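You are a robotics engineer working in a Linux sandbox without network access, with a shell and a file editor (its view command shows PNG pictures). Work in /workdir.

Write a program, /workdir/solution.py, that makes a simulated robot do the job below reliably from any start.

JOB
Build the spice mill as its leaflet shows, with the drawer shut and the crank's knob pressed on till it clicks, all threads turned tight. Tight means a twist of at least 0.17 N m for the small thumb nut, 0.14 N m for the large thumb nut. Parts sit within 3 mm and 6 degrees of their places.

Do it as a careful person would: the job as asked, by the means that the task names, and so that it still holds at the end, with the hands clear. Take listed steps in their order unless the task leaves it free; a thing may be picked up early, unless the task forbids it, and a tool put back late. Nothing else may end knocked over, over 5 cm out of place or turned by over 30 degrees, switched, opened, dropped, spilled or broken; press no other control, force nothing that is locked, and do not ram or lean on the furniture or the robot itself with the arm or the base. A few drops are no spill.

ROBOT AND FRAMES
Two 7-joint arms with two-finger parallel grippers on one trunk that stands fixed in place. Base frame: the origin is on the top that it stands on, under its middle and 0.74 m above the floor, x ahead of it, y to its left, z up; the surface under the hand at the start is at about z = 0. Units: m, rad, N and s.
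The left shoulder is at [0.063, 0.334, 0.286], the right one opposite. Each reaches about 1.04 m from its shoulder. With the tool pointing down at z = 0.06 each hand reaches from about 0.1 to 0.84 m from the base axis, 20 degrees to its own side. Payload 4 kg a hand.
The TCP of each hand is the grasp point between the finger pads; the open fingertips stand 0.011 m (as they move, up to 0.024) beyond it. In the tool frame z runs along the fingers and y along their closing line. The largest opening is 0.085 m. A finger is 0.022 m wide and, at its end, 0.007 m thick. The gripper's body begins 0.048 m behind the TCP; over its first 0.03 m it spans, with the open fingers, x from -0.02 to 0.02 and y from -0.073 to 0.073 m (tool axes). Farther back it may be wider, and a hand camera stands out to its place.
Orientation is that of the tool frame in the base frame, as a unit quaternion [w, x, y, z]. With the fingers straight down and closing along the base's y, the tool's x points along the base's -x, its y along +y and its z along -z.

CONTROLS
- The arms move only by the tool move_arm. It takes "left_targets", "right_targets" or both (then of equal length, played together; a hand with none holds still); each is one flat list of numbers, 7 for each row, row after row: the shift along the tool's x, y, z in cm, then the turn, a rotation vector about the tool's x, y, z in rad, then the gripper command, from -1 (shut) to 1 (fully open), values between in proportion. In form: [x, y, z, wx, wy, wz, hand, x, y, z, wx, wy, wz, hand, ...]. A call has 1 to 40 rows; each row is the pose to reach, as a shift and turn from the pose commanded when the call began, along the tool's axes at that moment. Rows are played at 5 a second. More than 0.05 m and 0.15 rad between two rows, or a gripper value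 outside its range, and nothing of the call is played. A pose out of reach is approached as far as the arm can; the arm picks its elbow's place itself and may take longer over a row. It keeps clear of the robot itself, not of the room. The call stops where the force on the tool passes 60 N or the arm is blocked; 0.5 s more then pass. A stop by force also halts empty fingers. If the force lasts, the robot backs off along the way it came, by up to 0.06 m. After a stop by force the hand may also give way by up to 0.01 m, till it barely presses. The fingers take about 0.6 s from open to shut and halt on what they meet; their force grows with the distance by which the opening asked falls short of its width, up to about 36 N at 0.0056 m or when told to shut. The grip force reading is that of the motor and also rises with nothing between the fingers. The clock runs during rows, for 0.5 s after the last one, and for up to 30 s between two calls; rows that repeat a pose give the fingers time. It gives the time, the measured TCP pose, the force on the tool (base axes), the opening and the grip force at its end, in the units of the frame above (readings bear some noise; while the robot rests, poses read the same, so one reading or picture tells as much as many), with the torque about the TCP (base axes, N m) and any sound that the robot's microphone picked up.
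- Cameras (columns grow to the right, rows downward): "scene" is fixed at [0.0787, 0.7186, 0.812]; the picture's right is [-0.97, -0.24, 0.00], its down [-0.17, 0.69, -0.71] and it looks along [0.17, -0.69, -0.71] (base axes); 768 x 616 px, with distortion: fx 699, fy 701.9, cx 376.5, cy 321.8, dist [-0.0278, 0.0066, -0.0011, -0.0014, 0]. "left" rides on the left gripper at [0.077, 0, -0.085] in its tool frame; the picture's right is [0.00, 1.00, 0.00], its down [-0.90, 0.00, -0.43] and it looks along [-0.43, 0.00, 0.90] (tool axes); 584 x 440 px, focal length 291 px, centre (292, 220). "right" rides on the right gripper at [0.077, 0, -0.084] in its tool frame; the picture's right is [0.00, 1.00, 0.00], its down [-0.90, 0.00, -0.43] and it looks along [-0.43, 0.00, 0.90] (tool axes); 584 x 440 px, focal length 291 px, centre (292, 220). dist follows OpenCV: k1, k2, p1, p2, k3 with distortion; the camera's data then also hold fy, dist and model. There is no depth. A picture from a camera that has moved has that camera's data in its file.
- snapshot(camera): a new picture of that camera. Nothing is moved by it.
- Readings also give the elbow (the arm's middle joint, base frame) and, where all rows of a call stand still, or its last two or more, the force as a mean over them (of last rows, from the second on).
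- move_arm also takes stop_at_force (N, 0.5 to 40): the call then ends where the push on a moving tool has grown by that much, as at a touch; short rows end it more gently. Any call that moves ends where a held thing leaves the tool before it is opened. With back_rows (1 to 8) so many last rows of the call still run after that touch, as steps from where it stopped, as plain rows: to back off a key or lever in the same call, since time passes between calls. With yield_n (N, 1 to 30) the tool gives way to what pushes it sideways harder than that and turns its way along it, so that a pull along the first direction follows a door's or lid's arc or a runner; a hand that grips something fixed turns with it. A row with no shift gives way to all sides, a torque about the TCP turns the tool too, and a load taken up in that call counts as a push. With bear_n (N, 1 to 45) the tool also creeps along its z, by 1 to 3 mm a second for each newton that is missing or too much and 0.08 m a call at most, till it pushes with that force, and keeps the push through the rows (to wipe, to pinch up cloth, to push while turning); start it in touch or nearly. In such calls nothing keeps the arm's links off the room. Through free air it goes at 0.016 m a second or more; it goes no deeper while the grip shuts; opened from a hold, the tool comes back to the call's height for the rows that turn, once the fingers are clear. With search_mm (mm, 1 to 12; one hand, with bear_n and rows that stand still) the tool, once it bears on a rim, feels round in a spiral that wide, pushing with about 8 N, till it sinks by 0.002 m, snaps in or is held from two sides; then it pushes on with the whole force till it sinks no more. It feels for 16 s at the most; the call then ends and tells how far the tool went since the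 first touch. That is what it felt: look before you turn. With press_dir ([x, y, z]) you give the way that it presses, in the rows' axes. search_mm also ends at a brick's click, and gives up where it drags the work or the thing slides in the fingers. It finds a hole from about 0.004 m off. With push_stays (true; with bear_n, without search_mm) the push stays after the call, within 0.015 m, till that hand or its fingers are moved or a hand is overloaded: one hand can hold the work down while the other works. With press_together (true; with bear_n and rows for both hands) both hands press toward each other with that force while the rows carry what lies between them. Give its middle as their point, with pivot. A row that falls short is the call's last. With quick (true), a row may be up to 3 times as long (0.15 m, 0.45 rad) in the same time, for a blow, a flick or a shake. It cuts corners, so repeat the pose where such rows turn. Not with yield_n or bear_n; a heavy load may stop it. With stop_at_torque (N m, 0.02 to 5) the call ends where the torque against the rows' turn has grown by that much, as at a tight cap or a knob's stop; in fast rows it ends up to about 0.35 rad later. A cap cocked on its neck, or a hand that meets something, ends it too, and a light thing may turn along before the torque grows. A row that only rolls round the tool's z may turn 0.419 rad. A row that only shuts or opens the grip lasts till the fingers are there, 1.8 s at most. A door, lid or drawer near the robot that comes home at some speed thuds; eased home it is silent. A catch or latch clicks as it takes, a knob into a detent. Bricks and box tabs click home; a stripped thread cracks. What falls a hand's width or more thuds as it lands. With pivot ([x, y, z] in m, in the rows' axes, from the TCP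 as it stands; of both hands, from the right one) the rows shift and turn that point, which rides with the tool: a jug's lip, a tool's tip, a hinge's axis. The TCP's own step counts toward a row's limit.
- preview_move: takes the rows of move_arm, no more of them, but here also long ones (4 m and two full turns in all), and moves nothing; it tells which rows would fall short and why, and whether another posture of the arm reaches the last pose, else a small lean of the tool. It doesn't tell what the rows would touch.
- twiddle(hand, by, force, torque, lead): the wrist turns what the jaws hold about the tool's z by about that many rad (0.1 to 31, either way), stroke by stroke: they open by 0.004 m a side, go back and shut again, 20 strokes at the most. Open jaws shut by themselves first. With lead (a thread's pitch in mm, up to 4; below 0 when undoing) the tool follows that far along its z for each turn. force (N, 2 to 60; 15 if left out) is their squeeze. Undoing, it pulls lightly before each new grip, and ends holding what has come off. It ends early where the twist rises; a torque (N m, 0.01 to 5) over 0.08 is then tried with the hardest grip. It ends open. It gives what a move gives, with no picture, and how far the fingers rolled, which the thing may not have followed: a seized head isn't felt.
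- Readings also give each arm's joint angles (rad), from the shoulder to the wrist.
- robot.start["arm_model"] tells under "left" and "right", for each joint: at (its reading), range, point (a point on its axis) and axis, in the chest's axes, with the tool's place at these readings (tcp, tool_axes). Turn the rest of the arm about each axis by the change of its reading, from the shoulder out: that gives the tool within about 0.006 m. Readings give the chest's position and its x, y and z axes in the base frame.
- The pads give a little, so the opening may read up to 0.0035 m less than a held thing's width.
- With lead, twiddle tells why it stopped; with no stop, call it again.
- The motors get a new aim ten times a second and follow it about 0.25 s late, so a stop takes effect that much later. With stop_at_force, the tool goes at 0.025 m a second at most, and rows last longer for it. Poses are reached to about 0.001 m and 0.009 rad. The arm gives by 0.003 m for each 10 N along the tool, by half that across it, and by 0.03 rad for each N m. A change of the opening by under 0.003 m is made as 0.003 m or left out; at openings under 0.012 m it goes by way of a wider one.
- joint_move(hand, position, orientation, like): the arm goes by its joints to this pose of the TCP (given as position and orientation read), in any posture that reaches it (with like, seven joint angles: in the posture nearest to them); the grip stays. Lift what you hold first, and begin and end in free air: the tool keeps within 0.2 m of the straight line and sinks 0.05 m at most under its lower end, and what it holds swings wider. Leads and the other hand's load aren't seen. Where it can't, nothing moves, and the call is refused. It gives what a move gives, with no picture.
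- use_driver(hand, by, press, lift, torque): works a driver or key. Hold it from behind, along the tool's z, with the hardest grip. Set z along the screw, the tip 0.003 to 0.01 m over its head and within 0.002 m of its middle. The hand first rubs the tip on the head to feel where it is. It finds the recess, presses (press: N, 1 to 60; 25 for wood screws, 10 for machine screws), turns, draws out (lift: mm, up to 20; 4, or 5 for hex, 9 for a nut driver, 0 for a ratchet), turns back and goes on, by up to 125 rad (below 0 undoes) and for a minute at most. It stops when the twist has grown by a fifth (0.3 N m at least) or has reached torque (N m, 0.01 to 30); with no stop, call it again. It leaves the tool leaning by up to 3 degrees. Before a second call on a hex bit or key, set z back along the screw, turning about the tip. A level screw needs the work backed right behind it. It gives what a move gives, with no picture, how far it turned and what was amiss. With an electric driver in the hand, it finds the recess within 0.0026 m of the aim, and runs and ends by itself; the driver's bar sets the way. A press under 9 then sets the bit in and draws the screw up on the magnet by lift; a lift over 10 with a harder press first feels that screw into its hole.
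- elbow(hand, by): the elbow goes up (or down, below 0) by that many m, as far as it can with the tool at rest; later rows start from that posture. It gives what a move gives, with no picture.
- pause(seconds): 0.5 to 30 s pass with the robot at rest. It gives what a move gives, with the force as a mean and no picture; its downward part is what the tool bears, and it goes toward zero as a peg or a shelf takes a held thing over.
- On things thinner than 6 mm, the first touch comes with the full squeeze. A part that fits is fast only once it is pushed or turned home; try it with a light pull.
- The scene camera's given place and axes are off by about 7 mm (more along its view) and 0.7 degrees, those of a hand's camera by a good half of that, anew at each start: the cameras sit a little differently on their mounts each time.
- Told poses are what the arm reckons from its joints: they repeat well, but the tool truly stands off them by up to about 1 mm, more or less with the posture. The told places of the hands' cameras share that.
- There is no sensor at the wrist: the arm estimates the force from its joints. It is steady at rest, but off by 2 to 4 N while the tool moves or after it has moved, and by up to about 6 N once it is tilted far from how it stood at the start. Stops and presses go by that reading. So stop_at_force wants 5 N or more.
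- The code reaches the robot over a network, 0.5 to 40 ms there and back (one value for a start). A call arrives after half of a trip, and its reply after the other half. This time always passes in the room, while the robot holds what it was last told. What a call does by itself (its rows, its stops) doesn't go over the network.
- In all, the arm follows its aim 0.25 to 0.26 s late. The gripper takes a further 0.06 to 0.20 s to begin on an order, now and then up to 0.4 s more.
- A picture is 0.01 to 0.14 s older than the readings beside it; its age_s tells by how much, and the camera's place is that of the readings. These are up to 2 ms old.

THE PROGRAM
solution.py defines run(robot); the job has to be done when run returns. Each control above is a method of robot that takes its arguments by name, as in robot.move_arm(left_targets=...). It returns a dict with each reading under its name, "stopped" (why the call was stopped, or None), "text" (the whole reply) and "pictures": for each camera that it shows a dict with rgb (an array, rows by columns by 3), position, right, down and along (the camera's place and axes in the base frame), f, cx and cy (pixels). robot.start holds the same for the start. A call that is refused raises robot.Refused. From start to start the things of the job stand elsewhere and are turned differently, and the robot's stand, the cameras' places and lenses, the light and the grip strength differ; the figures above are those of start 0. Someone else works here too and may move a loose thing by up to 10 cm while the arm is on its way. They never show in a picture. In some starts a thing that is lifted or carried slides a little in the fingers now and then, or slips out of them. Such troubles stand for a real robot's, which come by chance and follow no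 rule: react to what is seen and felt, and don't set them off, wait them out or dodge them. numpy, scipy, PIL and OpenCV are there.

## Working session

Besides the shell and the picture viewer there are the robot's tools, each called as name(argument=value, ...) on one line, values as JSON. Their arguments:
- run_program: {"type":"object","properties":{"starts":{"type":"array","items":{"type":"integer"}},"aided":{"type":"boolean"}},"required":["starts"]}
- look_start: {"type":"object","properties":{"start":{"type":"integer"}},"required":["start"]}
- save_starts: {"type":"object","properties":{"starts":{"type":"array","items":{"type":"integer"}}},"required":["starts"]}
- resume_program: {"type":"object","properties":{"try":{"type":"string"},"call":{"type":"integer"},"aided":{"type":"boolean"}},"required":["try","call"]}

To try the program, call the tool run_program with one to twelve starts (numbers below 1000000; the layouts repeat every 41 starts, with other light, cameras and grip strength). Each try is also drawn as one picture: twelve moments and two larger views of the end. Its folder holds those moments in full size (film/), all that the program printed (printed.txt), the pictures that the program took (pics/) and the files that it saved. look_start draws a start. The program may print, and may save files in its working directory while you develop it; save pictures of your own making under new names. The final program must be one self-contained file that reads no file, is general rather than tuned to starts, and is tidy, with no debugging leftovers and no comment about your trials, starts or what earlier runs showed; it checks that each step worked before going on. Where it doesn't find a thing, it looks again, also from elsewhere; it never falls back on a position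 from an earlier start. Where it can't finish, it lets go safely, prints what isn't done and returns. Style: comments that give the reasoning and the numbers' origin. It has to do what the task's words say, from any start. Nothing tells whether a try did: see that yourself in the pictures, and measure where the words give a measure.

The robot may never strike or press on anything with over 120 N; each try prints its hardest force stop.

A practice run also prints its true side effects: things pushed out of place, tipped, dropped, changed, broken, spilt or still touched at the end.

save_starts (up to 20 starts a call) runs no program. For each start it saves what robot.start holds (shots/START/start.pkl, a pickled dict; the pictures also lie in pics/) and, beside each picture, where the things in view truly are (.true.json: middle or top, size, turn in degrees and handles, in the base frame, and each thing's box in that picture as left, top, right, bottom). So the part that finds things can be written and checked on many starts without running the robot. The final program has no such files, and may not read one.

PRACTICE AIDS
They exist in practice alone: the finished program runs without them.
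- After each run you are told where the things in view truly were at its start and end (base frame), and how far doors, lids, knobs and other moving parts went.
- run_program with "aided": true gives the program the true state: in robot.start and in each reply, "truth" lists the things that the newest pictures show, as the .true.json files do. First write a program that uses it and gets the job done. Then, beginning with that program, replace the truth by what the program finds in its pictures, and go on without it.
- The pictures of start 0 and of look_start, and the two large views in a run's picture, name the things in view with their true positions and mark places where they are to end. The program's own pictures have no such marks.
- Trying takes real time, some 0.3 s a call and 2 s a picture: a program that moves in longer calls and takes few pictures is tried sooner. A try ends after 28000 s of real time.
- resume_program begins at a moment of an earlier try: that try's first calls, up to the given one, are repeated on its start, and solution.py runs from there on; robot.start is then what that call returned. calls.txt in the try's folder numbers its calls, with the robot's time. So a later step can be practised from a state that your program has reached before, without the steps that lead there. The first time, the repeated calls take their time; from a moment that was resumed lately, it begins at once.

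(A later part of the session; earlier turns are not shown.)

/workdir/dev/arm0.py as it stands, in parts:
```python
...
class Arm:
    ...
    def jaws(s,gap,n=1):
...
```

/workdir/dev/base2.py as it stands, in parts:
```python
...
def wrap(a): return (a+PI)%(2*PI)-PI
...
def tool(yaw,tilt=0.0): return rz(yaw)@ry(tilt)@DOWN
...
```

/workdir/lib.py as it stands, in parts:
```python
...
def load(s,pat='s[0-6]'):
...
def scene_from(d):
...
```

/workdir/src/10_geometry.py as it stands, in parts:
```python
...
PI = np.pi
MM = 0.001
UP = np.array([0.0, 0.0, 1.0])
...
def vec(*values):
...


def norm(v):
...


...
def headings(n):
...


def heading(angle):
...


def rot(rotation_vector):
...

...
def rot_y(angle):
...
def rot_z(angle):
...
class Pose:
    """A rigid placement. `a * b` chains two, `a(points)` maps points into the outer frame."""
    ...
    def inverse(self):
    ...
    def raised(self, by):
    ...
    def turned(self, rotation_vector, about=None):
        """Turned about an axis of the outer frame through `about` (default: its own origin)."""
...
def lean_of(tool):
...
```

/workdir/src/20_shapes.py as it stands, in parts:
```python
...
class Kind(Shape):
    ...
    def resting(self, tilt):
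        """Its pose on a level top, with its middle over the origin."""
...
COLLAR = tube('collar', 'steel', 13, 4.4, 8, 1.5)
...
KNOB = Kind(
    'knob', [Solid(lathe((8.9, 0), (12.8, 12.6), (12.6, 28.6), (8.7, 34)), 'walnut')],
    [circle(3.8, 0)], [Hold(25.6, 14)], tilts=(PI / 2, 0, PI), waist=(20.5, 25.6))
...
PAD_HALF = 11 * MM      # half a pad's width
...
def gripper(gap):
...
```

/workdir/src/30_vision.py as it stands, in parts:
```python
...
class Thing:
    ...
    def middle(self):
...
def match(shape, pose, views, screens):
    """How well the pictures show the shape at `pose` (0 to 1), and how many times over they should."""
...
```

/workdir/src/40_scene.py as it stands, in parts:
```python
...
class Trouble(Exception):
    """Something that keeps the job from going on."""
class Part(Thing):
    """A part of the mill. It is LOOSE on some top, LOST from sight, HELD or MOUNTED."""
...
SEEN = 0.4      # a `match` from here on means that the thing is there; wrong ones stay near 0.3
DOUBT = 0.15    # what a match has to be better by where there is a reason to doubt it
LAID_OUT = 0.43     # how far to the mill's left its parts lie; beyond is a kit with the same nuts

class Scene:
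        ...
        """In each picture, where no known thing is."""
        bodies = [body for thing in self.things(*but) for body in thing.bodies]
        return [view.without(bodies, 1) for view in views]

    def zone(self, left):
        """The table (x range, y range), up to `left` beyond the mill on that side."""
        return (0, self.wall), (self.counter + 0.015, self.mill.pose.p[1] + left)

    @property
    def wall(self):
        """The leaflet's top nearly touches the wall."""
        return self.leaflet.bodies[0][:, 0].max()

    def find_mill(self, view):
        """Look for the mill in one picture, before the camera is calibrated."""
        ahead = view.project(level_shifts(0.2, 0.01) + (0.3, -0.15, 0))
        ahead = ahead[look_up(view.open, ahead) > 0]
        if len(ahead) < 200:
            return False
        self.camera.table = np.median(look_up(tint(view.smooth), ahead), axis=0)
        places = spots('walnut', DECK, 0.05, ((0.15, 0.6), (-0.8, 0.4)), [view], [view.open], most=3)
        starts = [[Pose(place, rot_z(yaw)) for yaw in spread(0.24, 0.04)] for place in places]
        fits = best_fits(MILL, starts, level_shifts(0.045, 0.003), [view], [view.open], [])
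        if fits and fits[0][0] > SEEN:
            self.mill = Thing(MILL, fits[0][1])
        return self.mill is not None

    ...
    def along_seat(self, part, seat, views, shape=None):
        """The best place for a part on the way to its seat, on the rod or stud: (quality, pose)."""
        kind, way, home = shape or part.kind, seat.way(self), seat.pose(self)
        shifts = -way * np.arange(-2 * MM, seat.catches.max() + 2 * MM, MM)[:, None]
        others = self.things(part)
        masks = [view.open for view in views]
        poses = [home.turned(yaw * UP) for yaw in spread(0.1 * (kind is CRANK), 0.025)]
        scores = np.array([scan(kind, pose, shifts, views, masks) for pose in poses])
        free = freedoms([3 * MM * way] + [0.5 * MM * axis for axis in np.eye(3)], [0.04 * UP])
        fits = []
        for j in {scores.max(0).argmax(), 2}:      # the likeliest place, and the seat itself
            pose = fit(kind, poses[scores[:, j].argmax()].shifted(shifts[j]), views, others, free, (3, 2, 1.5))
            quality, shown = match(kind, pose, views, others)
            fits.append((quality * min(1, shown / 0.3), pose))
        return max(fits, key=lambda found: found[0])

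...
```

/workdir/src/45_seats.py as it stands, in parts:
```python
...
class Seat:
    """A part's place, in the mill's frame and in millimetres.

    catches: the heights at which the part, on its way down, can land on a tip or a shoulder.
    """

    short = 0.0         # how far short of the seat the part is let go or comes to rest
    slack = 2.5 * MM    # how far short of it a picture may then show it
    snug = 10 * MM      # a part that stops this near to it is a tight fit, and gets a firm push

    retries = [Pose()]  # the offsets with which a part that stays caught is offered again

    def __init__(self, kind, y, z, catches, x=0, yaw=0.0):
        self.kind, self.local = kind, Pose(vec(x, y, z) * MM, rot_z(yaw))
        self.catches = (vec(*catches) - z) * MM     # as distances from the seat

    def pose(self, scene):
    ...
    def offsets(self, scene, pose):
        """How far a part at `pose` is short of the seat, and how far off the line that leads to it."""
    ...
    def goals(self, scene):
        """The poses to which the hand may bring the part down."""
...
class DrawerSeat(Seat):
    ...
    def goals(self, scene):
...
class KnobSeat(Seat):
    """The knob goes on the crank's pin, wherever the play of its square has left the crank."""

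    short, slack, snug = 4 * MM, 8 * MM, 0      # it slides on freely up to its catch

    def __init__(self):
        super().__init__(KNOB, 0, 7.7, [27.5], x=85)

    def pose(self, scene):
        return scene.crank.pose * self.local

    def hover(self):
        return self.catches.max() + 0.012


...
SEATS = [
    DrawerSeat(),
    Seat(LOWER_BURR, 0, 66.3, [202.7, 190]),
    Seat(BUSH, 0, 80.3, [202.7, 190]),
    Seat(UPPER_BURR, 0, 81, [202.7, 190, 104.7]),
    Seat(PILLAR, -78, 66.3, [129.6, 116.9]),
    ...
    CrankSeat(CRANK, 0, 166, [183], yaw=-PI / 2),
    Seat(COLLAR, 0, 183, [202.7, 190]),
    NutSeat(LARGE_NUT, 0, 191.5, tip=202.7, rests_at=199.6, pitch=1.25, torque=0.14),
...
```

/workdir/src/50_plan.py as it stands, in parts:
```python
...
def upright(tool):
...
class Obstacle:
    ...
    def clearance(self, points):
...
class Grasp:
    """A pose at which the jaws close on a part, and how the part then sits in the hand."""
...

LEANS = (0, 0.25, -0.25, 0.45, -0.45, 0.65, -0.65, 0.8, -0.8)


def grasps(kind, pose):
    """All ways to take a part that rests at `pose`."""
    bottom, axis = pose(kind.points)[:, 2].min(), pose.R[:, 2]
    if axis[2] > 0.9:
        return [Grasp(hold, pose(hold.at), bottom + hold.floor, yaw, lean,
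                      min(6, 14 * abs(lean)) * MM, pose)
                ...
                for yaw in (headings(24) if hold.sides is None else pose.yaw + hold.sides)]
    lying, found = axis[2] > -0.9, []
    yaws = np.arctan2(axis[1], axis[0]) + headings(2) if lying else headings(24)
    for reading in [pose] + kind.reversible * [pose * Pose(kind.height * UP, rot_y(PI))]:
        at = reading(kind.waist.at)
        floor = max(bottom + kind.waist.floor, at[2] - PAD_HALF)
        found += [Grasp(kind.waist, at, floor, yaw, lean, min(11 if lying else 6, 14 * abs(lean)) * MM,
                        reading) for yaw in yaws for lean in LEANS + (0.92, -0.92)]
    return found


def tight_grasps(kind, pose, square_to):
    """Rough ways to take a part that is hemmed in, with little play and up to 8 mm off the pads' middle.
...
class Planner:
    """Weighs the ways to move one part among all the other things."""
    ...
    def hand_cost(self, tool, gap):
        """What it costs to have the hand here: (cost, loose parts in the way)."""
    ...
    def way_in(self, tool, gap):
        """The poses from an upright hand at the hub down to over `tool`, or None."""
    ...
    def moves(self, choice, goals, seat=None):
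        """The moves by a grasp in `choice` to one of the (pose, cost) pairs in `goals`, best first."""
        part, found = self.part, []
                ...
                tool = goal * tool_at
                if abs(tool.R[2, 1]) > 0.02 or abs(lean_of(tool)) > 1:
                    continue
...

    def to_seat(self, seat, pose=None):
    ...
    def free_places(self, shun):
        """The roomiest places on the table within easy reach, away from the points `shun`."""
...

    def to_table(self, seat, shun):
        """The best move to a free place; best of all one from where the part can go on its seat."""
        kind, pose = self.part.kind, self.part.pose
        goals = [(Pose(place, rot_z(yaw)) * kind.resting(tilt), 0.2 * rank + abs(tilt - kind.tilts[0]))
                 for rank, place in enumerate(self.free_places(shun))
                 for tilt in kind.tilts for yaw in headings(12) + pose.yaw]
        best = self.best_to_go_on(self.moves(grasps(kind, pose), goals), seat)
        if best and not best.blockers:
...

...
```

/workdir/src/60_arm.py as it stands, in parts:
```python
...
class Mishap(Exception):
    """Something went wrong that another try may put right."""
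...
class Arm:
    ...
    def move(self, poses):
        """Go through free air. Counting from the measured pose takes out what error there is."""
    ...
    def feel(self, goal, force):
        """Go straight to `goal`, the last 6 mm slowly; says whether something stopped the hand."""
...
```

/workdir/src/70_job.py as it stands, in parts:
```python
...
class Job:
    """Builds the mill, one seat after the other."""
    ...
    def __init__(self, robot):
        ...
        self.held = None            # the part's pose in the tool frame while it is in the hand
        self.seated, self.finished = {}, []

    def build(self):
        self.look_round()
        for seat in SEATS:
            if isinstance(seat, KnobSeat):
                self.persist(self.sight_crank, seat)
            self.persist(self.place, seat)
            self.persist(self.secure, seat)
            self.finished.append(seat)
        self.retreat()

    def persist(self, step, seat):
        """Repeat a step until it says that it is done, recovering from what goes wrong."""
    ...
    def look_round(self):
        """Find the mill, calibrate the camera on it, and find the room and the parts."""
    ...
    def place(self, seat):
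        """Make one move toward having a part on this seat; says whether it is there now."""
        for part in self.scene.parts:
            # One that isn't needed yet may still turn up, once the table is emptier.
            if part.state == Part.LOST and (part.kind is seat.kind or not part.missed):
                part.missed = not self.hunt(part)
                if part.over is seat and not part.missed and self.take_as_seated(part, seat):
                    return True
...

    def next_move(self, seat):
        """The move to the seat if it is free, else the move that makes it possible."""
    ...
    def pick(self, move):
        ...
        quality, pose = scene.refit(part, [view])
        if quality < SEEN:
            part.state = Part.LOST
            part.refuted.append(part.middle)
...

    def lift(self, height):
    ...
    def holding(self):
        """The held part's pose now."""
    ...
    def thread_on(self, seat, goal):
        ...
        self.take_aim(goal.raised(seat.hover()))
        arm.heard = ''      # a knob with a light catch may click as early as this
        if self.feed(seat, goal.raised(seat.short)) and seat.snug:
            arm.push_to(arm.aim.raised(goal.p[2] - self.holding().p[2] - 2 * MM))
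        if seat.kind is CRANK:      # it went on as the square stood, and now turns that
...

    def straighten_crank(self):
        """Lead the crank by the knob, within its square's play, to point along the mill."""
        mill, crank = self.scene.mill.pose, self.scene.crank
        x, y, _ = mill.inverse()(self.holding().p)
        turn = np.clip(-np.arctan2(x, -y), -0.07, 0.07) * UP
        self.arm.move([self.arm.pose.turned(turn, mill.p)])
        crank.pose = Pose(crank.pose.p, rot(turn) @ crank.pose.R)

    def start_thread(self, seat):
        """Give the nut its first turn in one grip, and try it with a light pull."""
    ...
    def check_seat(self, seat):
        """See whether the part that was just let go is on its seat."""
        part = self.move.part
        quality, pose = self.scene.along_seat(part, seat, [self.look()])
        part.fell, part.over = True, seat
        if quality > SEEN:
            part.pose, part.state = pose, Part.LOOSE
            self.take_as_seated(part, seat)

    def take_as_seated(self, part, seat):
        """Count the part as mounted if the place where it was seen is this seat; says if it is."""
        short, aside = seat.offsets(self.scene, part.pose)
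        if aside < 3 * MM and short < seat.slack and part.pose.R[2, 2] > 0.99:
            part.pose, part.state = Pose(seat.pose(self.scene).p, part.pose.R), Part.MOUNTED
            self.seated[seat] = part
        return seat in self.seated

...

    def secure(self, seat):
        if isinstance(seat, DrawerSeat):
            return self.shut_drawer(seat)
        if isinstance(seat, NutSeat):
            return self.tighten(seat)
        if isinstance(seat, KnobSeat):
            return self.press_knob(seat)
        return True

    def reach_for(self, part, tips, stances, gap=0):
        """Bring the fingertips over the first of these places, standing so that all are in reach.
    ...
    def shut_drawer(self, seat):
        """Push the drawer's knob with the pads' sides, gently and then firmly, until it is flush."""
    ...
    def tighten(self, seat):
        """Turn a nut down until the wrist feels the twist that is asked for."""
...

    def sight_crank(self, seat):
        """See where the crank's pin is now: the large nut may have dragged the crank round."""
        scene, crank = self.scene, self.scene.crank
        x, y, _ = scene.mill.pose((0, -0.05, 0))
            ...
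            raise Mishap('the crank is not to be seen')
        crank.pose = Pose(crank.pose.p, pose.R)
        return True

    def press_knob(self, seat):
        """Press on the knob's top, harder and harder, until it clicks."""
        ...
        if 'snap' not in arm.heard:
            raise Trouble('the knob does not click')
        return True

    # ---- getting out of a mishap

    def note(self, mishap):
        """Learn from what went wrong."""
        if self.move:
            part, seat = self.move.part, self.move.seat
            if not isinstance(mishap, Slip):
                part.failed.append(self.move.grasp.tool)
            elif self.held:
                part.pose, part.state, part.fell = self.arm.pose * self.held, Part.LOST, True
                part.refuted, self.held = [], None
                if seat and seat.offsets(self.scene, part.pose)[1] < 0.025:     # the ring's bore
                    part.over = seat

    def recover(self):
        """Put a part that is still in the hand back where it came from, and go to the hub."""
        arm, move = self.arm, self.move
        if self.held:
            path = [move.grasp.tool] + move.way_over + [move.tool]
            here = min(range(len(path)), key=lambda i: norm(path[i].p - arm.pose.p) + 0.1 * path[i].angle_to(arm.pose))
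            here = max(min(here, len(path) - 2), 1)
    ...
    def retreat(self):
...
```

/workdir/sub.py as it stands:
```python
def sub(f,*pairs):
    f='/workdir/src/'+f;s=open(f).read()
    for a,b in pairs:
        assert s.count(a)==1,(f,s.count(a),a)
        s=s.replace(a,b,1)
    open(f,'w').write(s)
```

```bash
cd /workdir && python t47.py '01?' '02?' | cut -c1-130; grep -l "^search.* up \[0.0, 0.0, -1\|xxx" runs/*/log.txt | wc -l
```

```text
019_start5 small thumb nut row 2 / 2 z 171 from pick 0 to goal 0 False -> 
019_start5 small thumb nut row 2 / 2 z 170 from pick 0 to goal 0 False -> 
019_start5 small thumb nut row 2 / 2 z 170 from pick 0 to goal 0 False -> 
019_start5 small thumb nut row 2 / 9 z 221 from pick 1 to goal 1 False -> 
019_start5 small thumb nut row 2 / 2 z 170 from pick 0 to goal 0 False -> 
019_start5 small thumb nut row 1 / 9 z 171 from pick 0 to goal 0 False -> 
019_start5 small thumb nut row 2 / 2 z 170 from pick 0 to goal 0 False -> 
019_start5 small thumb nut row 2 / 9 z 227 from pick 0 to goal 0 False -> 
019_start5 small thumb nut row 2 / 2 z 170 from pick 1 to goal 0 False -> 
019_start5 small thumb nut row 2 / 2 z 170 from pick 0 to goal 0 False -> 
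019_start5 small thumb nut row 2 / 9 z 218 from pick 0 to goal 0 False -> 
019_start7 small thumb nut row 2 / 2 z 169 from pick 0 to goal 0 False -> 
019_start7 small thumb nut row 2 / 2 z 170 from pick 0 to goal 0 False -> 
019_start7 small thumb nut row 2 / 2 z 170 from pick 0 to goal 0 False -> 
019_start7 small thumb nut row 2 / 2 z 170 from pick 0 to goal 0 False -> 
019_start7 small thumb nut row 2 / 2 z 169 from pick 0 to goal 0 False -> 
019_start7 small thumb nut row 2 / 2 z 169 from pick 0 to goal 0 False -> 
019_start7 small thumb nut row 2 / 2 z 171 from pick 0 to goal 0 False -> 
019_start7 small thumb nut row 2 / 2 z 170 from pick 0 to goal 0 False -> 
019_start7 small thumb nut row 2 / 2 z 170 from pick 0 to goal 0 False -> 
019_start7 small thumb nut row 2 / 2 z 170 from pick 1 to goal 1 False -> 
019_start7 small thumb nut row 2 / 2 z 169 from pick 0 to goal 0 False -> 
022_start16 pillar row 5 / 19 z 207 from pick 0 to goal 292 False -> 
022_start17 small thumb nut row 5 / 17 z 218 from pick 0 to goal 288 True -> 
022_start7 burr ring row 1 / 18 z 68 from pick 1 to goal 366 False -> 
022_start7 hopper row 3 / 15 z 246 from pick 269 to goal 9 False -> 
022_start7 small thumb nut row 13 / 15 z 289 from pick 186 to goal 16 True -> 
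027_start19 knob row 2 / 2 z 58 from pick 9 to goal 68 False -> 
029_start10 pillar row 1 / 15 z 79 from pick 1 to goal 273 False -> [265, -630, 18] d=87 [245, -713, 18] d=2
029_start10 collar row 2 / 2 z 45 from pick 0 to goal 433 False -> [86, -709, 4] d=2
029_start13 drawer row 1 / 16 z 80 from pick 1 to goal 248 False -> [62, 150, 19] d=27
029_start13 knob row 5 / 16 z 206 from pick 0 to goal 244 False -> 
029_start19 lower burr row 9 / 12 z 289 from pick 59 to goal 46 True -> [488, -109, 7] d=44
029_start19 burr ring row 6 / 15 z 258 from pick 7 to goal 231 True -> [415, -317, 18] d=52
029_start19 burr ring row 4 / 15 z 177 from pick 0 to goal 211 False -> [414, -313, 18] d=4
029_start8 copper bush row 2 / 2 z 47 from pick 0 to goal 261 False -> [170, -245, 5] d=12
029_start8 small thumb nut row 1 / 16 z 74 from pick 1 to goal 277 False -> [382, 249, 7] d=7 [395, -185, 125] d=432
029_start8 collar row 13 / 16 z 289 from pick 255 to goal 56 True -> [428, -478, 8] d=315
38 slips in 505 moves
3
```

```bash
cd /workdir && cp -r src dev/src_c10a && cat > e.py <<'E'
from sub import sub
sub('70_job.py',
("""        self.seated, self.finished = {}, []

""","""        self.seated, self.finished = {}, []
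        self.crank_sighted = False

"""),
("""            if isinstance(seat, KnobSeat):
                self.persist(self.sight_crank, seat)
            self.persist(self.place, seat)
            self.persist(self.secure, seat)
""","""            self.persist(self.place, seat)
            for step in follow_ups.get(type(seat), []):
                self.persist(step, seat)
"""),
("""        self.look_round()
        for seat in SEATS:
""","""        follow_ups = {DrawerSeat: [self.shut_drawer], NutSeat: [self.tighten],
                      KnobSeat: [self.press_knob, self.straighten_crank]}
        self.look_round()
        for seat in SEATS:
"""),
("""says whether it is there now.\"\"\"
        for part in""","""says whether it is there now.\"\"\"
        if isinstance(seat, KnobSeat) and not self.crank_sighted:
            self.sight_crank()
        for part in"""),
("if part.over is seat and not part.missed and self.take_as_seated(part, seat):","if part.over is seat and not part.missed and self.take_as_seated(part, part.pose):"),
("""        arm.heard = ''      # a knob with a light catch may click as early as this
""","""        arm.heard = ''      # a knob with a light catch may click as early as this
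        self.crank_sighted = False
"""),
("""        if isinstance(seat, KnobSeat):
            self.straighten_crank()
""",""),
('''    def straighten_crank(self):
        """Lead the crank by the knob, within its square's play, to point along the mill."""
        mill, crank = self.scene.mill.pose, self.scene.crank
        x, y, _ = mill.inverse()(self.holding().p)
        turn = np.clip(-np.arctan2(x, -y), -0.07, 0.07) * UP
        self.arm.move([self.arm.pose.turned(turn, mill.p)])
        crank.pose = Pose(crank.pose.p, rot(turn) @ crank.pose.R)

''',""),
('''        """See whether the part that was just let go is on its seat."""
''','''        """See whether the part that was just let go is on its seat.

        One picture tells little about heights. So it can bear out what the hand has felt, but
        where it doesn't, the part counts as lost and is looked for from several sides.
        """
'''),
("""        if quality > SEEN:
            part.pose, part.state = pose, Part.LOOSE
            self.take_as_seated(part, seat)
""","""        if quality > FELT:
            self.take_as_seated(part, pose)
"""),
('''    def take_as_seated(self, part, seat):
        """Count the part as mounted if the place where it was seen is this seat; says if it is."""
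        short, aside = seat.offsets(self.scene, part.pose)
        if aside < 3 * MM and short < seat.slack and part.pose.R[2, 2] > 0.99:
            part.pose, part.state = Pose(seat.pose(self.scene).p, part.pose.R), Part.MOUNTED
''','''    def take_as_seated(self, part, pose):
        """Count a part as mounted if it is seen on the seat over which it was; says if it is."""
        seat = part.over
        short, aside = seat.offsets(self.scene, pose)
        if aside < 3 * MM and short < seat.slack and pose.R[2, 2] > 0.99:
            part.pose, part.state = Pose(seat.pose(self.scene).p, pose.R), Part.MOUNTED
'''),
("""    def secure(self, seat):
        if isinstance(seat, DrawerSeat):
            return self.shut_drawer(seat)
        if isinstance(seat, NutSeat):
            return self.tighten(seat)
        if isinstance(seat, KnobSeat):
            return self.press_knob(seat)
        return True

""",""),
("""        if quality < SEEN:
            raise Mishap(f'the {part.kind.name} is not to be seen on its seat')""","""        if quality < FELT:
            raise Mishap(f'the {part.kind.name} is not to be seen on its seat')"""),
('''    def sight_crank(self, seat):
        """See where the crank's pin is now: the large nut may have dragged the crank round."""
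''','''    def sight_crank(self):
        """See where the crank points now: it turns easily, and any touch may have swung it."""
'''),
("""        crank.pose = Pose(crank.pose.p, pose.R)
        return True
""","""        crank.pose, self.crank_sighted = Pose(crank.pose.p, pose.R), True
"""),
("""            raise Trouble('the knob does not click')
        return True
""",'''            raise Trouble('the knob does not click')
        return True

    def straighten_crank(self, seat):
        """Close the jaws round the knob's place: they lead the crank to point along the mill."""
        arm, scene, hold = self.arm, self.scene, KNOB.holds[0]
        knob = seat.pose(scene)
        place = knob.turned(np.clip(-scene.crank_swing, -0.25, 0.25) * UP, scene.mill.pose.p)
        gap = hold.opening + 2 * (norm(place.p - knob.p) + 2 * MM)
        tools = self.reach_for(self.seated[seat], [place(hold.floor * UP)],
                               [[yaw] for yaw in place.yaw + headings(2)], gap)
        if not tools:
            return False
        if arm.feel(tools[0], 10):
            self.lift(0.02)     # the knob isn't where it was thought to be
        else:
            for opening in [*np.arange(gap, hold.width, -5 * MM)[1:], hold.width - MM, gap]:
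                arm.jaws(opening)
        self.retreat()
        self.sight_crank()
        self.seated[seat].pose = seat.pose(scene)
        return abs(scene.crank_swing) < 0.025   # 2 mm at the knob
'''),
)
sub('40_scene.py',
("LAID_OUT = 0.43 ","FELT = 0.25     # enough where the hand has felt the thing go on; an empty seat stays under 0.2\nLAID_OUT = 0.43 "),
('''    def find_mill(self, view):''','''    @property
    def crank_swing(self):
        """How far the mounted crank is turned from pointing to the right, along the mill."""
        return wrap(self.crank.pose.yaw - self.mill.pose.yaw + PI / 2)

    def find_mill(self, view):'''),
("fits.append((quality * min(1, shown / 0.3), pose))","fits.append((quality * min(1, shown / 0.3) - seat.decoy, pose))"),
)
sub('45_seats.py',
("""    catches: the heights at which the part, on its way down, can land on a tip or a shoulder.
""","""    catches: the heights at which the part, on its way down, can land on a tip or a shoulder.
    decoy: how much of a `match` is owed to something of the same outline under it.
"""),
("""x=0, yaw=0.0):
        self.kind, self.local = kind, Pose(vec(x, y, z) * MM, rot_z(yaw))""","""x=0, yaw=0.0, decoy=0.0):
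        self.kind, self.local, self.decoy = kind, Pose(vec(x, y, z) * MM, rot_z(yaw)), decoy"""),
("Seat(COLLAR, 0, 183, [202.7, 190])","Seat(COLLAR, 0, 183, [202.7, 190], decoy=0.12)"),
("""it slides on freely up to its catch
""","""it slides on freely up to its catch
    retries = [Pose(2 * MM * heading(angle)) for angle in headings(4)]
"""),
)
sub('50_plan.py',
("""        goals = [(Pose(place, rot_z(yaw)) * kind.resting(tilt), 0.2 * rank + abs(tilt - kind.tilts[0]))
                 for rank, place in enumerate(self.free_places(shun))
                 for tilt in kind.tilts for yaw in headings(12) + pose.yaw]
""","""        goals = []
        for (rank, place), tilt, yaw in itertools.product(
                enumerate(self.free_places(shun)), kind.tilts, pose.yaw + headings(12)):
            goal = Pose(place, rot_z(yaw)) * kind.resting(tilt)
            dead_end = abs(goal.R[2, 2]) < 0.9 and not self.can_stand_up(goal)
            goals.append((goal, 0.2 * rank + 3 * abs(tilt - kind.tilts[0]) + 2 * dead_end))
"""),
('''    def to_table(self, seat, shun):''','''    def can_stand_up(self, pose):
        """Whether the hand can take a part that lies so with lean enough to turn it upright."""
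        return any(abs(lean_of(grasp.held.inverse())) < MOST_LEAN
                   and self.hand_cost(grasp.tool, grasp.hold.opening)[0] < self.BLOCKED
                   and self.way_in(grasp.tool, grasp.hold.opening)
                   for grasp in grasps(self.part.kind, pose))

    def to_table(self, seat, shun):'''),
("abs(lean_of(tool)) > 1:","abs(lean_of(tool)) > MOST_LEAN:"),
("LEANS = (0, 0.25, -0.25, 0.45, -0.45, 0.65, -0.65, 0.8, -0.8)\n","LEANS = (0, 0.25, -0.25, 0.45, -0.45, 0.65, -0.65, 0.8, -0.8)\nMOST_LEAN = 1       # beyond this the hand's body or its camera would meet the table\n"),
)
E
python e.py; cat t22.py; cat dev/x5.py; cat build.py
```

```text
exec(open('lib.py').read())
M=pickle.load(open('v/mills.pkl','rb'));M[38]=(vec(.395,-.55,0),0)
LF={**pickle.load(open('v/leaf0.pkl','rb')),**pickle.load(open('v/leaf20.pkl','rb'))}
def scene_of(k,rng):
    S=Scene();p,yaw=M[k];S.mill=Thing(MILL,Pose(p,rot_z(yaw)));S.counter=p[1]-0.382
    (q,L),kn=LF[k];S.leaflet=Thing(LEAFLET,L);S.parts=[Part(t.shape,t.pose) for t in truth(k)]
    if kn and kn[0]>.35: S.parts.append(Part(KNOB,kn[1]))
    for kind in KINDS:
        while sum(p.kind is kind for p in S.parts)<kind.count:
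            P=Part(kind,Pose((rng.uniform(.08,.55),p[1]+rng.uniform(-.33,.35),0),rot_z(rng.uniform(0,7)))*kind.resting(kind.tilts[0]))
            if all(o.clearance(P.pose(kind.points))>0.0119 for o in Planner(S).obstacles) and min(norm(q.middle-P.middle)-q.kind.radius for q in S.parts)>.035: S.parts.append(P);P.made=1
    S.crank=part_of(S,"crank");return S
def dry(S,k):
    J=Job.__new__(Job);J.scene=S;out=[];t0=time.time();tm=0
    for seat in SEATS:
        for n in range(8):
            t=time.time()
            try: m=J.next_move(seat)
            except (Trouble,Mishap) as e:
                ps=[p for p in S.parts if p.kind is seat.kind and p.state!=Part.MOUNTED];p=ps[0]
                out.append(f'!!{seat.kind.name}{"*" if hasattr(p,"made") else ""} {np.round(p.middle[:2],3)}');p.pose=seat.pose(S);p.state=Part.MOUNTED;break
            tm=max(tm,time.time()-t)
            m.part.pose=m.goal
            if m.seat:
                m.part.pose=seat.pose(S);m.part.state=Part.MOUNTED
                if m.cost>3.2 or V: out.append(f'{seat.kind.name[:7]}(c{m.cost:.1f} l{lean_of(m.grasp.tool):.2f} y{m.tool.yaw:.1f}'+(f' h{m.grasp.hold.width*1e3:.0f})' if seat.kind is DRAWER else ')'))
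                break
            m.part.pose=m.goal.raised(-m.goal(m.part.kind.points)[:,2].min())
            out.append(f'>{m.part.kind.name[:9]}')
        else: out.append('!!LOOP')
    if V or len(out)>4 or '!!' in ''.join(out) or '(' in ''.join(out): print(k,np.round(S.mill.pose.p[:2],2),' '.join(out),'| %.0fs max %.0f'%(time.time()-t0,tm),flush=True)
V=False
if __name__=='__main__':
    V=len(sys.argv)==2
    for k in map(int,sys.argv[1:]): dry(scene_of(k,np.random.default_rng(k)),k)

def _build(self):
    self.look_round()
    S=self.scene;knob=next(p for p in S.parts if p.kind is KNOB)
    for s in SEATS[:-1]:
        p=Part(s.kind,s.pose(S),Part.MOUNTED);S.parts.append(p)
        if s.kind is CRANK: S.crank=p
    def step(seat):
        if knob.state==Part.LOST: self.hunt(knob)
        m=self.next_move(seat)
        if m.seat: _log('READY',m.cost);return True
        self.carry_out(m)
    _persist(self,step,SEATS[-1])
    self.retreat()
Job.build=_build
"""build.py [final] [key=value ...] ; resume=runs/xxx/cNNN.pkl"""
import sys,glob,base64,zlib
src=''.join(open(f).read() for f in sorted(glob.glob('/workdir/src/*.py')))
if 'final' not in sys.argv:
    dev={}
    for a in sys.argv[1:]:
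        k,v=a.split('=');dev[k]=base64.b64encode(zlib.compress(open(v,'rb').read())).decode() if k=='resume' else v if k=='extra' else eval(v)
    src+=f'\nDEV = {dev!r}\n'+open('/workdir/dev/hooks.py').read()
    if 'extra' in dev: src+=open(dev['extra']).read()
compile(src,'solution.py','exec');open('/workdir/solution.py','w').write(src)
```

```bash
cd /workdir && export OMP_NUM_THREADS=1 OPENBLAS_NUM_THREADS=1 && cat > t52.py <<'E'
# closed-loop dry planner with fallen parts: t52.py seed n [kind]
exec(open('lib.py').read())
import re
C=[]
for f in sorted(glob.glob('runs/029_*/log.txt')+glob.glob('runs/030*/log.txt')):
    for l in open(f):
        m=re.match(r'==== (\d+) place .* call (\d+)',l)
        if m: C.append((f[:-7]+f'c{int(m[2]):03d}.pkl',int(m[1])))
def case(seed,only=None):
    rng=np.random.default_rng(seed)
    while True:
        f,i=C[rng.integers(len(C))];seat=SEATS[i];kind=seat.kind
        if len(kind.tilts)>1 and (not only or kind.name.startswith(only)): break
    S=scene_from(pickle.load(open(f,'rb')))
    ps=[p for p in S.parts if p.kind is kind and p.state!=Part.MOUNTED]
    for q in ps[1:]: q.state=Part.LOST
    p=ps[0];home=p.middle if p.pose else vec(.3,0,0);p.state=Part.LOST;P=Planner(S)
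    for n in range(500):
        at=(home+rng.normal(0,.05+n*.001,3))*(1,1,0)
        pose=Pose(at,rot_z(rng.uniform(0,7)))*kind.resting(kind.tilts[rng.integers(kind is not KNOB,len(kind.tilts))])
        if at[0]>.03 and all(o.clearance(pose(kind.filling))>0.002 for o in P.obstacles): break
    p.pose,p.state=pose,Part.LOOSE
    return f,S,seat,p
def go(seed,only=None):
    f,S,seat,p=case(seed,only);J=Job.__new__(Job);J.scene=S;out=[];t=time.time()
    head=f'{seed} {f[5:-9]} {p.kind.name} {np.round(p.middle[:2],2)} up {p.pose.R[2,2]:.0f}:'
    for n in range(8):
        try: m=J.next_move(seat)
        except (Trouble,Mishap) as e: out.append('!!'+str(e));break
        if m.seat: out.append(f'seat {m.cost:.1f}');break
        m.part.pose=m.goal.raised(-m.goal(m.part.kind.points)[:,2].min())
        out.append(f'{"" if m.part is p else m.part.kind.name}>{m.goal.R[2,2]:.0f}')
    else: out.append('!!LOOP')
    bad='!!' in out[-1]
    if bad or len(out)>3 or only: print(head,' '.join(out),f'{time.time()-t:.0f}s',flush=True)
    return bad
if __name__=='__main__':
    a,n=int(sys.argv[1]),int(sys.argv[2])
    print(sum(go(s,*sys.argv[3:]) for s in range(a,a+n)),'bad of',n)
E
(timeout 560 python t52.py 0 60 > a.txt 2>&1 &) ; timeout 560 python t52.py 100 60 > b.txt 2>&1; sleep 5; cat a.txt b.txt
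```

```text
6 029_start9 small thumb nut [0.38 0.15] up -1: >-1 >-1 >-1 >-1 >-1 >-1 >-1 >-1 !!LOOP 33s
16 030_start21 small thumb nut [0.54 0.27] up -1: >-1 >-1 >-1 >-1 >-1 >-1 >-1 >-1 !!LOOP 34s
29 030_start31 upper burr [ 0.46 -0.31] up -0: >-0 >-0 >-0 >-0 >-0 >-0 >-0 >-0 !!LOOP 14s
32 030_start29 small thumb nut [0.36 0.13] up -1: >-1 >0 >0 >1 seat 0.2 13s
42 029_start11 large thumb nut [ 0.08 -0.21] up -1: >-1 >-1 >-1 >-1 >-1 >-1 >-1 >-1 !!LOOP 32s
43 030_start20 large thumb nut [ 0.32 -0.34] up -1: >-1 >-1 >-1 >-1 >-1 >-1 >-1 >-1 !!LOOP 35s
44 029_start12 small thumb nut [ 0.18 -0.07] up -1: >-1 >-1 >-1 >-1 >-1 >-1 >-1 >-1 !!LOOP 35s
50 030_start27 large thumb nut [ 0.62 -0.54] up -1: >-1 >-1 >-1 >-1 >-1 >-1 >-1 >-1 !!LOOP 33s
58 029_start18 small thumb nut [0.33 0.15] up -1: >-1 >-1 >-1 >-1 >-1 >-1 >-1 >-1 !!LOOP 34s
8 bad of 60
100 030_start27 small thumb nut [0.52 0.1 ] up -1: >-1 >0 >1 seat 0.7 9s
110 030_start23 knob [ 0.35 -0.28] up -1: >-1 >-1 >-1 >-1 >-1 >-1 >-1 >-1 !!LOOP 36s
112 029_start14 copper bush [ 0.54 -0.29] up 0: >0 >0 >0 >0 >0 >0 >0 >0 !!LOOP 19s
122 030_start29 small thumb nut [0.34 0.1 ] up -1: >0 >0 >1 seat 0.4 8s
124 030_start27 knob [ 0.07 -0.48] up -1: >-1 >-1 >-1 >-1 >-1 >-1 >-1 >-1 !!LOOP 35s
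134 030_start27 knob [ 0.1  -0.41] up -1: >-1 >-1 >-1 >-1 >-1 >-1 >-1 >-1 !!LOOP 34s
137 030_start20 small thumb nut [0.1  0.07] up -1: >-1 >-1 >-1 >-1 >-1 >-1 >-1 >-1 !!LOOP 33s
141 030_start26 large thumb nut [ 0.5  -0.23] up -1: >-1 >-1 >-1 >-1 >-1 >-1 >-1 >-1 !!LOOP 36s
146 030_start29 knob [ 0.06 -0.45] up -1: >-1 >-1 >-1 >-1 >-1 >-1 >-1 >-1 !!LOOP 31s
148 029_start12 lower burr [ 0.23 -0.1 ] up 0: >0 >0 >0 >0 >0 >0 >0 >0 !!LOOP 18s
8 bad of 60
```

```bash
cd /workdir && export OMP_NUM_THREADS=1 OPENBLAS_NUM_THREADS=1 && cat > t53.py <<'E'
exec(open('t52.py').read().split("if __name__")[0])
for seed in map(int,sys.argv[1:]):
    f,S,seat,p=case(seed);J=Job.__new__(Job);J.scene=S
    m=J.next_move(seat);m.part.pose=m.goal.raised(-m.goal(m.part.kind.points)[:,2].min())
    P=Planner(S,p);shun=[S.mill.pose((x,0,0)) for x in (0,-.08,-.14)];F=P.free_places(shun)
    print(seed,p.kind.name,p.middle,p.pose.R[:,2],'cost',m.cost,'stand',P.can_stand_up(p.pose),np.array(F)[:,:2].tolist())
    for g in grasps(p.kind,p.pose):
        up=g.held.inverse()
        if abs(lean_of(up))<1:
            drop=1.4-up(gripper(g.hold.width).fingers)[:,2].min()*1e3
            c=[round(min(P.hand_cost(Pose(pl+drop*MM*UP*(drop>0),rot_z(y))*up,g.hold.opening)[0] for y in headings(12)),1) for pl in F]
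            print(f'  {g.tool.yaw:.2f} {lean_of(g.tool):.2f} -> {lean_of(up):.2f} first',round(P.hand_cost(g.tool,g.hold.opening)[0],2),'drop %.1f'%drop,[float(x) for x in c],'seat',min(P.hand_cost(gl*up,g.hold.opening)[0] for gl in seat.goals(S)))
E
python t53.py 29 112 148
```

```text
29 upper burr [0.205 0.143 0.016] [ 0.914  0.366 -0.174] cost 6.343059631573805 stand True [[0.20531932753762155, 0.1433004652494584], [0.28531932753762157, 0.1433004652494584], [0.4453193275376216, -0.2766995347505416]]
  0.38 0.80 -> -0.95 first 0.45 drop -37.7 [0.8, 0.8, 12.2] seat 0.7562634015954637
  0.38 0.92 -> -0.83 first 0.46 drop -39.3 [0.7, 0.7, 0.7] seat 0.6602634015954636
  -2.76 -0.80 -> 0.95 first 12.14 drop -37.7 [0.5, 0.5, 0.8] seat 0.7574379321825604
  -2.76 -0.92 -> 0.83 first inf drop -39.3 [0.4, 0.4, 0.6] seat 0.6837606047298738
112 copper bush [0.204 0.243 0.009] [1.    0.015 0.   ] cost 7.174876531926851 stand True [[0.20445473783188212, 0.24285565189203334], [0.20445473783188212, 0.08285565189203337], [0.5044547378318821, -0.3371443481079667]]
  0.02 0.65 -> -0.92 first 1.12 drop 10.4 [inf, inf, inf] seat inf
  0.02 0.80 -> -0.77 first 11.98 drop 9.7 [12.1, 11.7, 0.6] seat inf
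  0.02 0.92 -> -0.65 first 12.46 drop 7.7 [11.7, 1.2, 0.5] seat inf
  -3.13 -0.65 -> 0.92 first 1.32 drop 10.4 [12.5, 12.8, inf] seat inf
  -3.13 -0.80 -> 0.77 first 12.22 drop 9.7 [11.5, 11.6, 0.9] seat inf
  -3.13 -0.92 -> 0.65 first inf drop 7.7 [0.3, 0.7, 0.6] seat inf
  0.02 -0.65 -> 0.92 first inf drop 10.4 [12.5, 12.8, inf] seat inf
  0.02 -0.80 -> 0.77 first inf drop 9.7 [11.5, 11.6, 0.9] seat inf
  0.02 -0.92 -> 0.65 first inf drop 7.7 [0.3, 0.7, 0.6] seat inf
  -3.13 0.65 -> -0.92 first inf drop 10.4 [inf, inf, inf] seat inf
  -3.13 0.80 -> -0.77 first inf drop 9.7 [12.1, 11.7, 0.6] seat inf
  -3.13 0.92 -> -0.65 first inf drop 7.7 [11.7, 1.2, 0.5] seat inf
148 lower burr [0.206 0.103 0.022] [-0.906  0.423  0.   ] cost 5.126639833800716 stand True [[0.20563696383472907, 0.10287820533641917], [0.3456369638347291, -0.23712179466358083], [0.4656369638347291, -0.13712179466358082]]
  2.70 0.65 -> -0.92 first inf drop 7.6 [inf, inf, inf] seat inf
  2.70 0.80 -> -0.77 first inf drop 6.9 [0.6, 1.3, 12.1] seat inf
  2.70 0.92 -> -0.65 first inf drop 4.9 [0.5, 0.5, 11.5] seat inf
  -0.44 -0.65 -> 0.92 first inf drop 7.6 [1.5, inf, 12.6] seat inf
  -0.44 -0.80 -> 0.77 first inf drop 6.9 [0.5, 1.7, 1.0] seat inf
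  -0.44 -0.92 -> 0.65 first inf drop 4.9 [0.3, 0.9, 0.4] seat inf
  2.70 -0.65 -> 0.92 first inf drop 7.6 [1.5, inf, 12.6] seat inf
  2.70 -0.80 -> 0.77 first inf drop 6.9 [0.5, 1.7, 1.0] seat inf
  2.70 -0.92 -> 0.65 first inf drop 4.9 [0.3, 0.9, 0.4] seat inf
  -0.44 0.65 -> -0.92 first 0.32 drop 7.6 [inf, inf, inf] seat inf
  -0.44 0.80 -> -0.77 first inf drop 6.9 [0.6, 1.3, 12.1] seat inf
  -0.44 0.92 -> -0.65 first inf drop 4.9 [0.5, 0.5, 11.5] seat inf
```

```bash
cd /workdir && export OMP_NUM_THREADS=1 OPENBLAS_NUM_THREADS=1 && python - <<'E'
s=open('src/50_plan.py').read()
a=s.index("    def can_stand_up(self, pose):")
s=s[:a]+'''    def to_table(self, seat, shun):
        """The best move to a free place; best of all one from where the part can go on its seat."""
        kind, pose = self.part.kind, self.part.pose
        goals = [(Pose(place, rot_z(yaw)) * kind.resting(tilt), 0.2 * rank + 2 * abs(tilt - kind.tilts[0]))
                 for rank, place in enumerate(self.free_places(shun))
                 for tilt in kind.tilts for yaw in headings(12) + pose.yaw]
        troubles = self.weigh_ahead(self.moves(grasps(kind, pose), goals), seat, goals)
        if all(move.blockers for move in troubles):
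            choice = sorted(tight_grasps(kind, pose, self.scene.mill.pose.yaw),
                            key=lambda grasp: self.hand_cost(grasp.tool, grasp.hold.opening)[0] + grasp.hold.cost)
            troubles.update(self.weigh_ahead(self.moves(choice[:60], goals), seat, goals))
        return min(troubles, key=troubles.get, default=None)

    def weigh_ahead(self, moves, seat, goals):
        """For the best of these moves to each goal, how much else has to be moved for the seat.

        That is 1 for each part in the way of this move or the next, and a half more if the next
        can only stand the part up.
        """
        kind, troubles = self.part.kind, {}
        standing = [(goal, cost) for goal, cost in goals if goal.R[2, 2] > 0.9]
        for move in moves:
            goal = move.goal
            stands = goal.R[2, 2] > 0.9
            axis = 0 if kind.turns and stands else 2        # only this axis tells two poses apart
            if any(norm(goal.p - m.goal.p) < 0.02 and goal.R[:, axis] @ m.goal.R[:, axis] > 0.8 for m in troubles):
                continue
            onward = [self.to_seat(seat, goal) if seat else move]
            if not stands and (not onward[0] or onward[0].blockers - move.blockers):
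                onward.append(next(self.moves(grasps(kind, goal), standing), None))
            troubles[move] = min((len(move.blockers | then.blockers) + i / 2 for i, then in enumerate(onward) if then),
                                 default=len(move.blockers) + 9 - goal.R[2, 2])
            if troubles[move] < len(move.blockers) + 1 or len(troubles) == 30:
                break
        return troubles
'''
open('src/50_plan.py','w').write(s)
from sub import sub
sub('50_plan.py',
("""    lying, found = axis[2] > -0.9, []
    yaws = np.arctan2(axis[1], axis[0]) + headings(2) if lying else headings(24)
    for reading in [pose] + kind.reversible * [pose * Pose(kind.height * UP, rot_y(PI))]:
        at = reading(kind.waist.at)
        floor = max(bottom + kind.waist.floor, at[2] - PAD_HALF)
        found += [Grasp(kind.waist, at, floor, yaw, lean, min(11 if lying else 6, 14 * abs(lean)) * MM,
                        reading) for yaw in yaws for lean in LEANS + (0.92, -0.92)]
    return found
""","""    # A part is turned over about the closing line, so that line has to be its y axis. Of a round
    # part that stands on its head, any level line can count as that.
    lying, found = axis[2] > -0.9, []
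    if lying:
        readings = [pose] + kind.reversible * [pose * Pose(kind.height * UP, rot_y(PI))]
    else:
        readings = [pose.turned(yaw * UP) for yaw in headings(12)]
    for reading in readings:
        at = reading(kind.waist.at)
        floor = max(bottom + kind.waist.floor, at[2] - PAD_HALF)
        found += [Grasp(kind.waist, at, floor, yaw, lean, min(11 if lying else 6, 14 * abs(lean)) * MM,
                        reading) for yaw in reading.yaw + headings(2) for lean in LEANS + (0.92, -0.92)]
    return found
"""))
E
(timeout 560 python t52.py 0 60 > a.txt 2>&1 &) ; timeout 560 python t52.py 100 60 > b.txt 2>&1; sleep 15; cat a.txt b.txt
```

```text
16 030_start21 small thumb nut [0.54 0.27] up -1: >0 >0 >1 seat 0.4 8s
32 030_start29 small thumb nut [0.36 0.13] up -1: >0 >0 >1 seat 0.2 7s
44 029_start12 small thumb nut [ 0.18 -0.07] up -1: >0 >0 >1 seat 0.4 6s
50 030_start27 large thumb nut [ 0.62 -0.54] up -1: >-1 >0 >1 seat 0.5 5s
0 bad of 60
112 029_start14 copper bush [ 0.54 -0.29] up 0: >0 >0 >0 >0 >0 >0 >0 >0 !!LOOP 20s
122 030_start29 small thumb nut [0.34 0.1 ] up -1: >0 >0 >1 seat 0.4 7s
1 bad of 60
```

```bash
cd /workdir && export OMP_NUM_THREADS=1 OPENBLAS_NUM_THREADS=1 && (nohup python t52.py 1000 300 > a.txt 2>&1 &) ; cat > t54.py <<'E'
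exec(open('t52.py').read().split("if __name__")[0])
_w=Planner.weigh_ahead
def w(self,*a):
    r=_w(self,*a)
    print('  weigh',self.part.kind.name,len(r),[(round(float(t),1),round(float(m.cost),1),np.round(m.goal.p[:2],2).tolist(),np.round(m.goal.R[:,2],1).tolist()) for m,t in sorted(r.items(),key=lambda x:x[1])[:3]])
    return r
Planner.weigh_ahead=w
f,S,seat,p=case(int(sys.argv[1]));J=Job.__new__(Job);J.scene=S
print(p.kind.name,p.middle,p.pose.R[:,2],S.mill.pose.p)
for i in range(3):
    m=J.next_move(seat);m.part.pose=m.goal.raised(-m.goal(m.part.kind.points)[:,2].min())
    print(m.part.kind.name,m.goal.p,m.goal.R[:,2],m.cost)
E
python t54.py 112
```

```text
copper bush [ 0.536 -0.292  0.009] [0.858 0.513 0.   ] [ 0.344 -0.057  0.   ]
  weigh copper bush 0 []
  weigh copper bush 12 [(1.5, 5.7, [0.2, 0.25], [0.9, -0.5, 0.0]), (1.5, 5.8, [0.21, 0.24], [-0.9, 0.5, 0.0]), (1.5, 5.9, [0.2, 0.08], [-0.0, 1.0, 0.0])]
copper bush [0.2   0.245 0.009] [ 0.873 -0.487  0.   ] 5.656440082691784
  weigh copper bush 14 [(0.5, 3.8, [0.51, -0.34], [-0.5, 0.9, 0.0]), (1.5, 3.1, [0.2, 0.25], [0.9, -0.5, 0.0]), (1.5, 3.4, [0.2, 0.08], [0.9, 0.5, 0.0])]
copper bush [ 0.507 -0.341  0.009] [-0.513  0.858  0.   ] 3.8033920413889426
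  weigh copper bush 9 [(0.5, 3.5, [0.51, -0.34], [-0.5, 0.9, 0.0]), (1.5, 3.3, [0.21, 0.08], [-0.5, 0.9, 0.0]), (1.5, 3.4, [0.2, 0.25], [0.9, -0.5, 0.0])]
copper bush [ 0.507 -0.341  0.009] [-0.513  0.858  0.   ] 3.541592653589793
```

```bash
cd /workdir && export OMP_NUM_THREADS=1 OPENBLAS_NUM_THREADS=1 && pkill -f t52.py; cat a.txt; cat > e.py <<'E'
from sub import sub
sub('50_plan.py',("if troubles[move] < len(move.blockers) + 1 or","if troubles[move] == len(move.blockers) or"))
E
python e.py; sed -i 's/len(out)>3/len(out)>4/' t52.py; (nohup python t52.py 1000 250 > a.txt 2>&1 &) ; (nohup python t52.py 2000 250 > b.txt 2>&1 &) ; sleep 570; cat a.txt b.txt
```

```text
1011 029_start18 upper burr [ 0.49 -0.19] up -0: >-0 >-0 >-0 >-0 >-0 >-0 >-0 >-0 !!LOOP 14s
1083 030_start21 pillar [0.21 0.05] up 0: hopper>1 hopper>1 hopper>1 hopper>1 hopper>1 hopper>1 hopper>1 hopper>1 !!LOOP 11s
2011 030_start26 pillar [ 0.69 -0.57] up 0: !!there is no way to take the pillar 3s
2123 029_start18 upper burr [ 0.54 -0.17] up -0: >-0 >-0 >-0 >-0 >-0 >-0 >-0 >-0 !!LOOP 16s
```

```bash
cd /workdir && export OMP_NUM_THREADS=1 OPENBLAS_NUM_THREADS=1 && python t54.py 1011; python t53.py 1011; python t54.py 1083; cat a.txt b.txt
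```

```text
upper burr [ 0.49  -0.193  0.016] [-0.705  0.688 -0.174] [ 0.396 -0.107  0.   ]
  weigh upper burr 30 [(1.5, 5.0, [0.53, 0.02], [-0.7, 0.7, -0.2]), (1.5, 5.0, [0.51, 0.0], [-0.3, 0.9, -0.2]), (1.5, 5.0, [0.54, 0.04], [-1.0, 0.2, -0.2])]
upper burr [0.532 0.018 0.025] [-0.705  0.688 -0.174] 4.9599159945237234
  weigh upper burr 30 [(1.5, 4.9, [0.53, 0.02], [-0.7, 0.7, -0.2]), (1.5, 4.9, [0.51, 0.0], [-0.3, 0.9, -0.2]), (1.5, 4.9, [0.54, 0.04], [-1.0, 0.2, -0.2])]
upper burr [0.532 0.018 0.025] [-0.705  0.688 -0.174] 4.890658503988659
  weigh upper burr 30 [(1.5, 4.9, [0.53, 0.02], [-0.7, 0.7, -0.2]), (1.5, 4.9, [0.51, 0.0], [-0.3, 0.9, -0.2]), (1.5, 4.9, [0.54, 0.04], [-1.0, 0.2, -0.2])]
upper burr [0.532 0.018 0.025] [-0.705  0.688 -0.174] 4.890658503988659
pillar [0.21  0.055 0.009] [-0.527 -0.85   0.   ] [ 0.344 -0.058  0.   ]
  weigh hopper 1 [(0.0, 0.0, [0.3, 0.2], [0.0, 0.0, 1.0])]
hopper [0.304 0.202 0.   ] [0. 0. 1.] 0.0
  weigh hopper 1 [(0.0, 0.0, [0.3, 0.2], [0.0, 0.0, 1.0])]
hopper [0.304 0.202 0.   ] [0. 0. 1.] 0.0
  weigh hopper 1 [(0.0, 0.0, [0.3, 0.2], [0.0, 0.0, 1.0])]
hopper [0.304 0.202 0.   ] [0. 0. 1.] 0.0
1011 029_start18 upper burr [ 0.49 -0.19] up -0: >-0 >-0 >-0 >-0 >-0 >-0 >-0 >-0 !!LOOP 14s
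1083 030_start21 pillar [0.21 0.05] up 0: hopper>1 hopper>1 hopper>1 hopper>1 hopper>1 hopper>1 hopper>1 hopper>1 !!LOOP 11s
2011 030_start26 pillar [ 0.69 -0.57] up 0: !!there is no way to take the pillar 3s
2123 029_start18 upper burr [ 0.54 -0.17] up -0: >-0 >-0 >-0 >-0 >-0 >-0 >-0 >-0 !!LOOP 16sTraceback (most recent call last):
  File "/workdir/t53.py", line 6, in <module>
    print(seed,p.kind.name,p.middle,p.pose.R[:,2],'cost',m.cost,'stand',P.can_stand_up(p.pose),np.array(F)[:,:2].tolist())
                                                                        ^^^^^^^^^^^^^^
AttributeError: 'Planner' object has no attribute 'can_stand_up'
```

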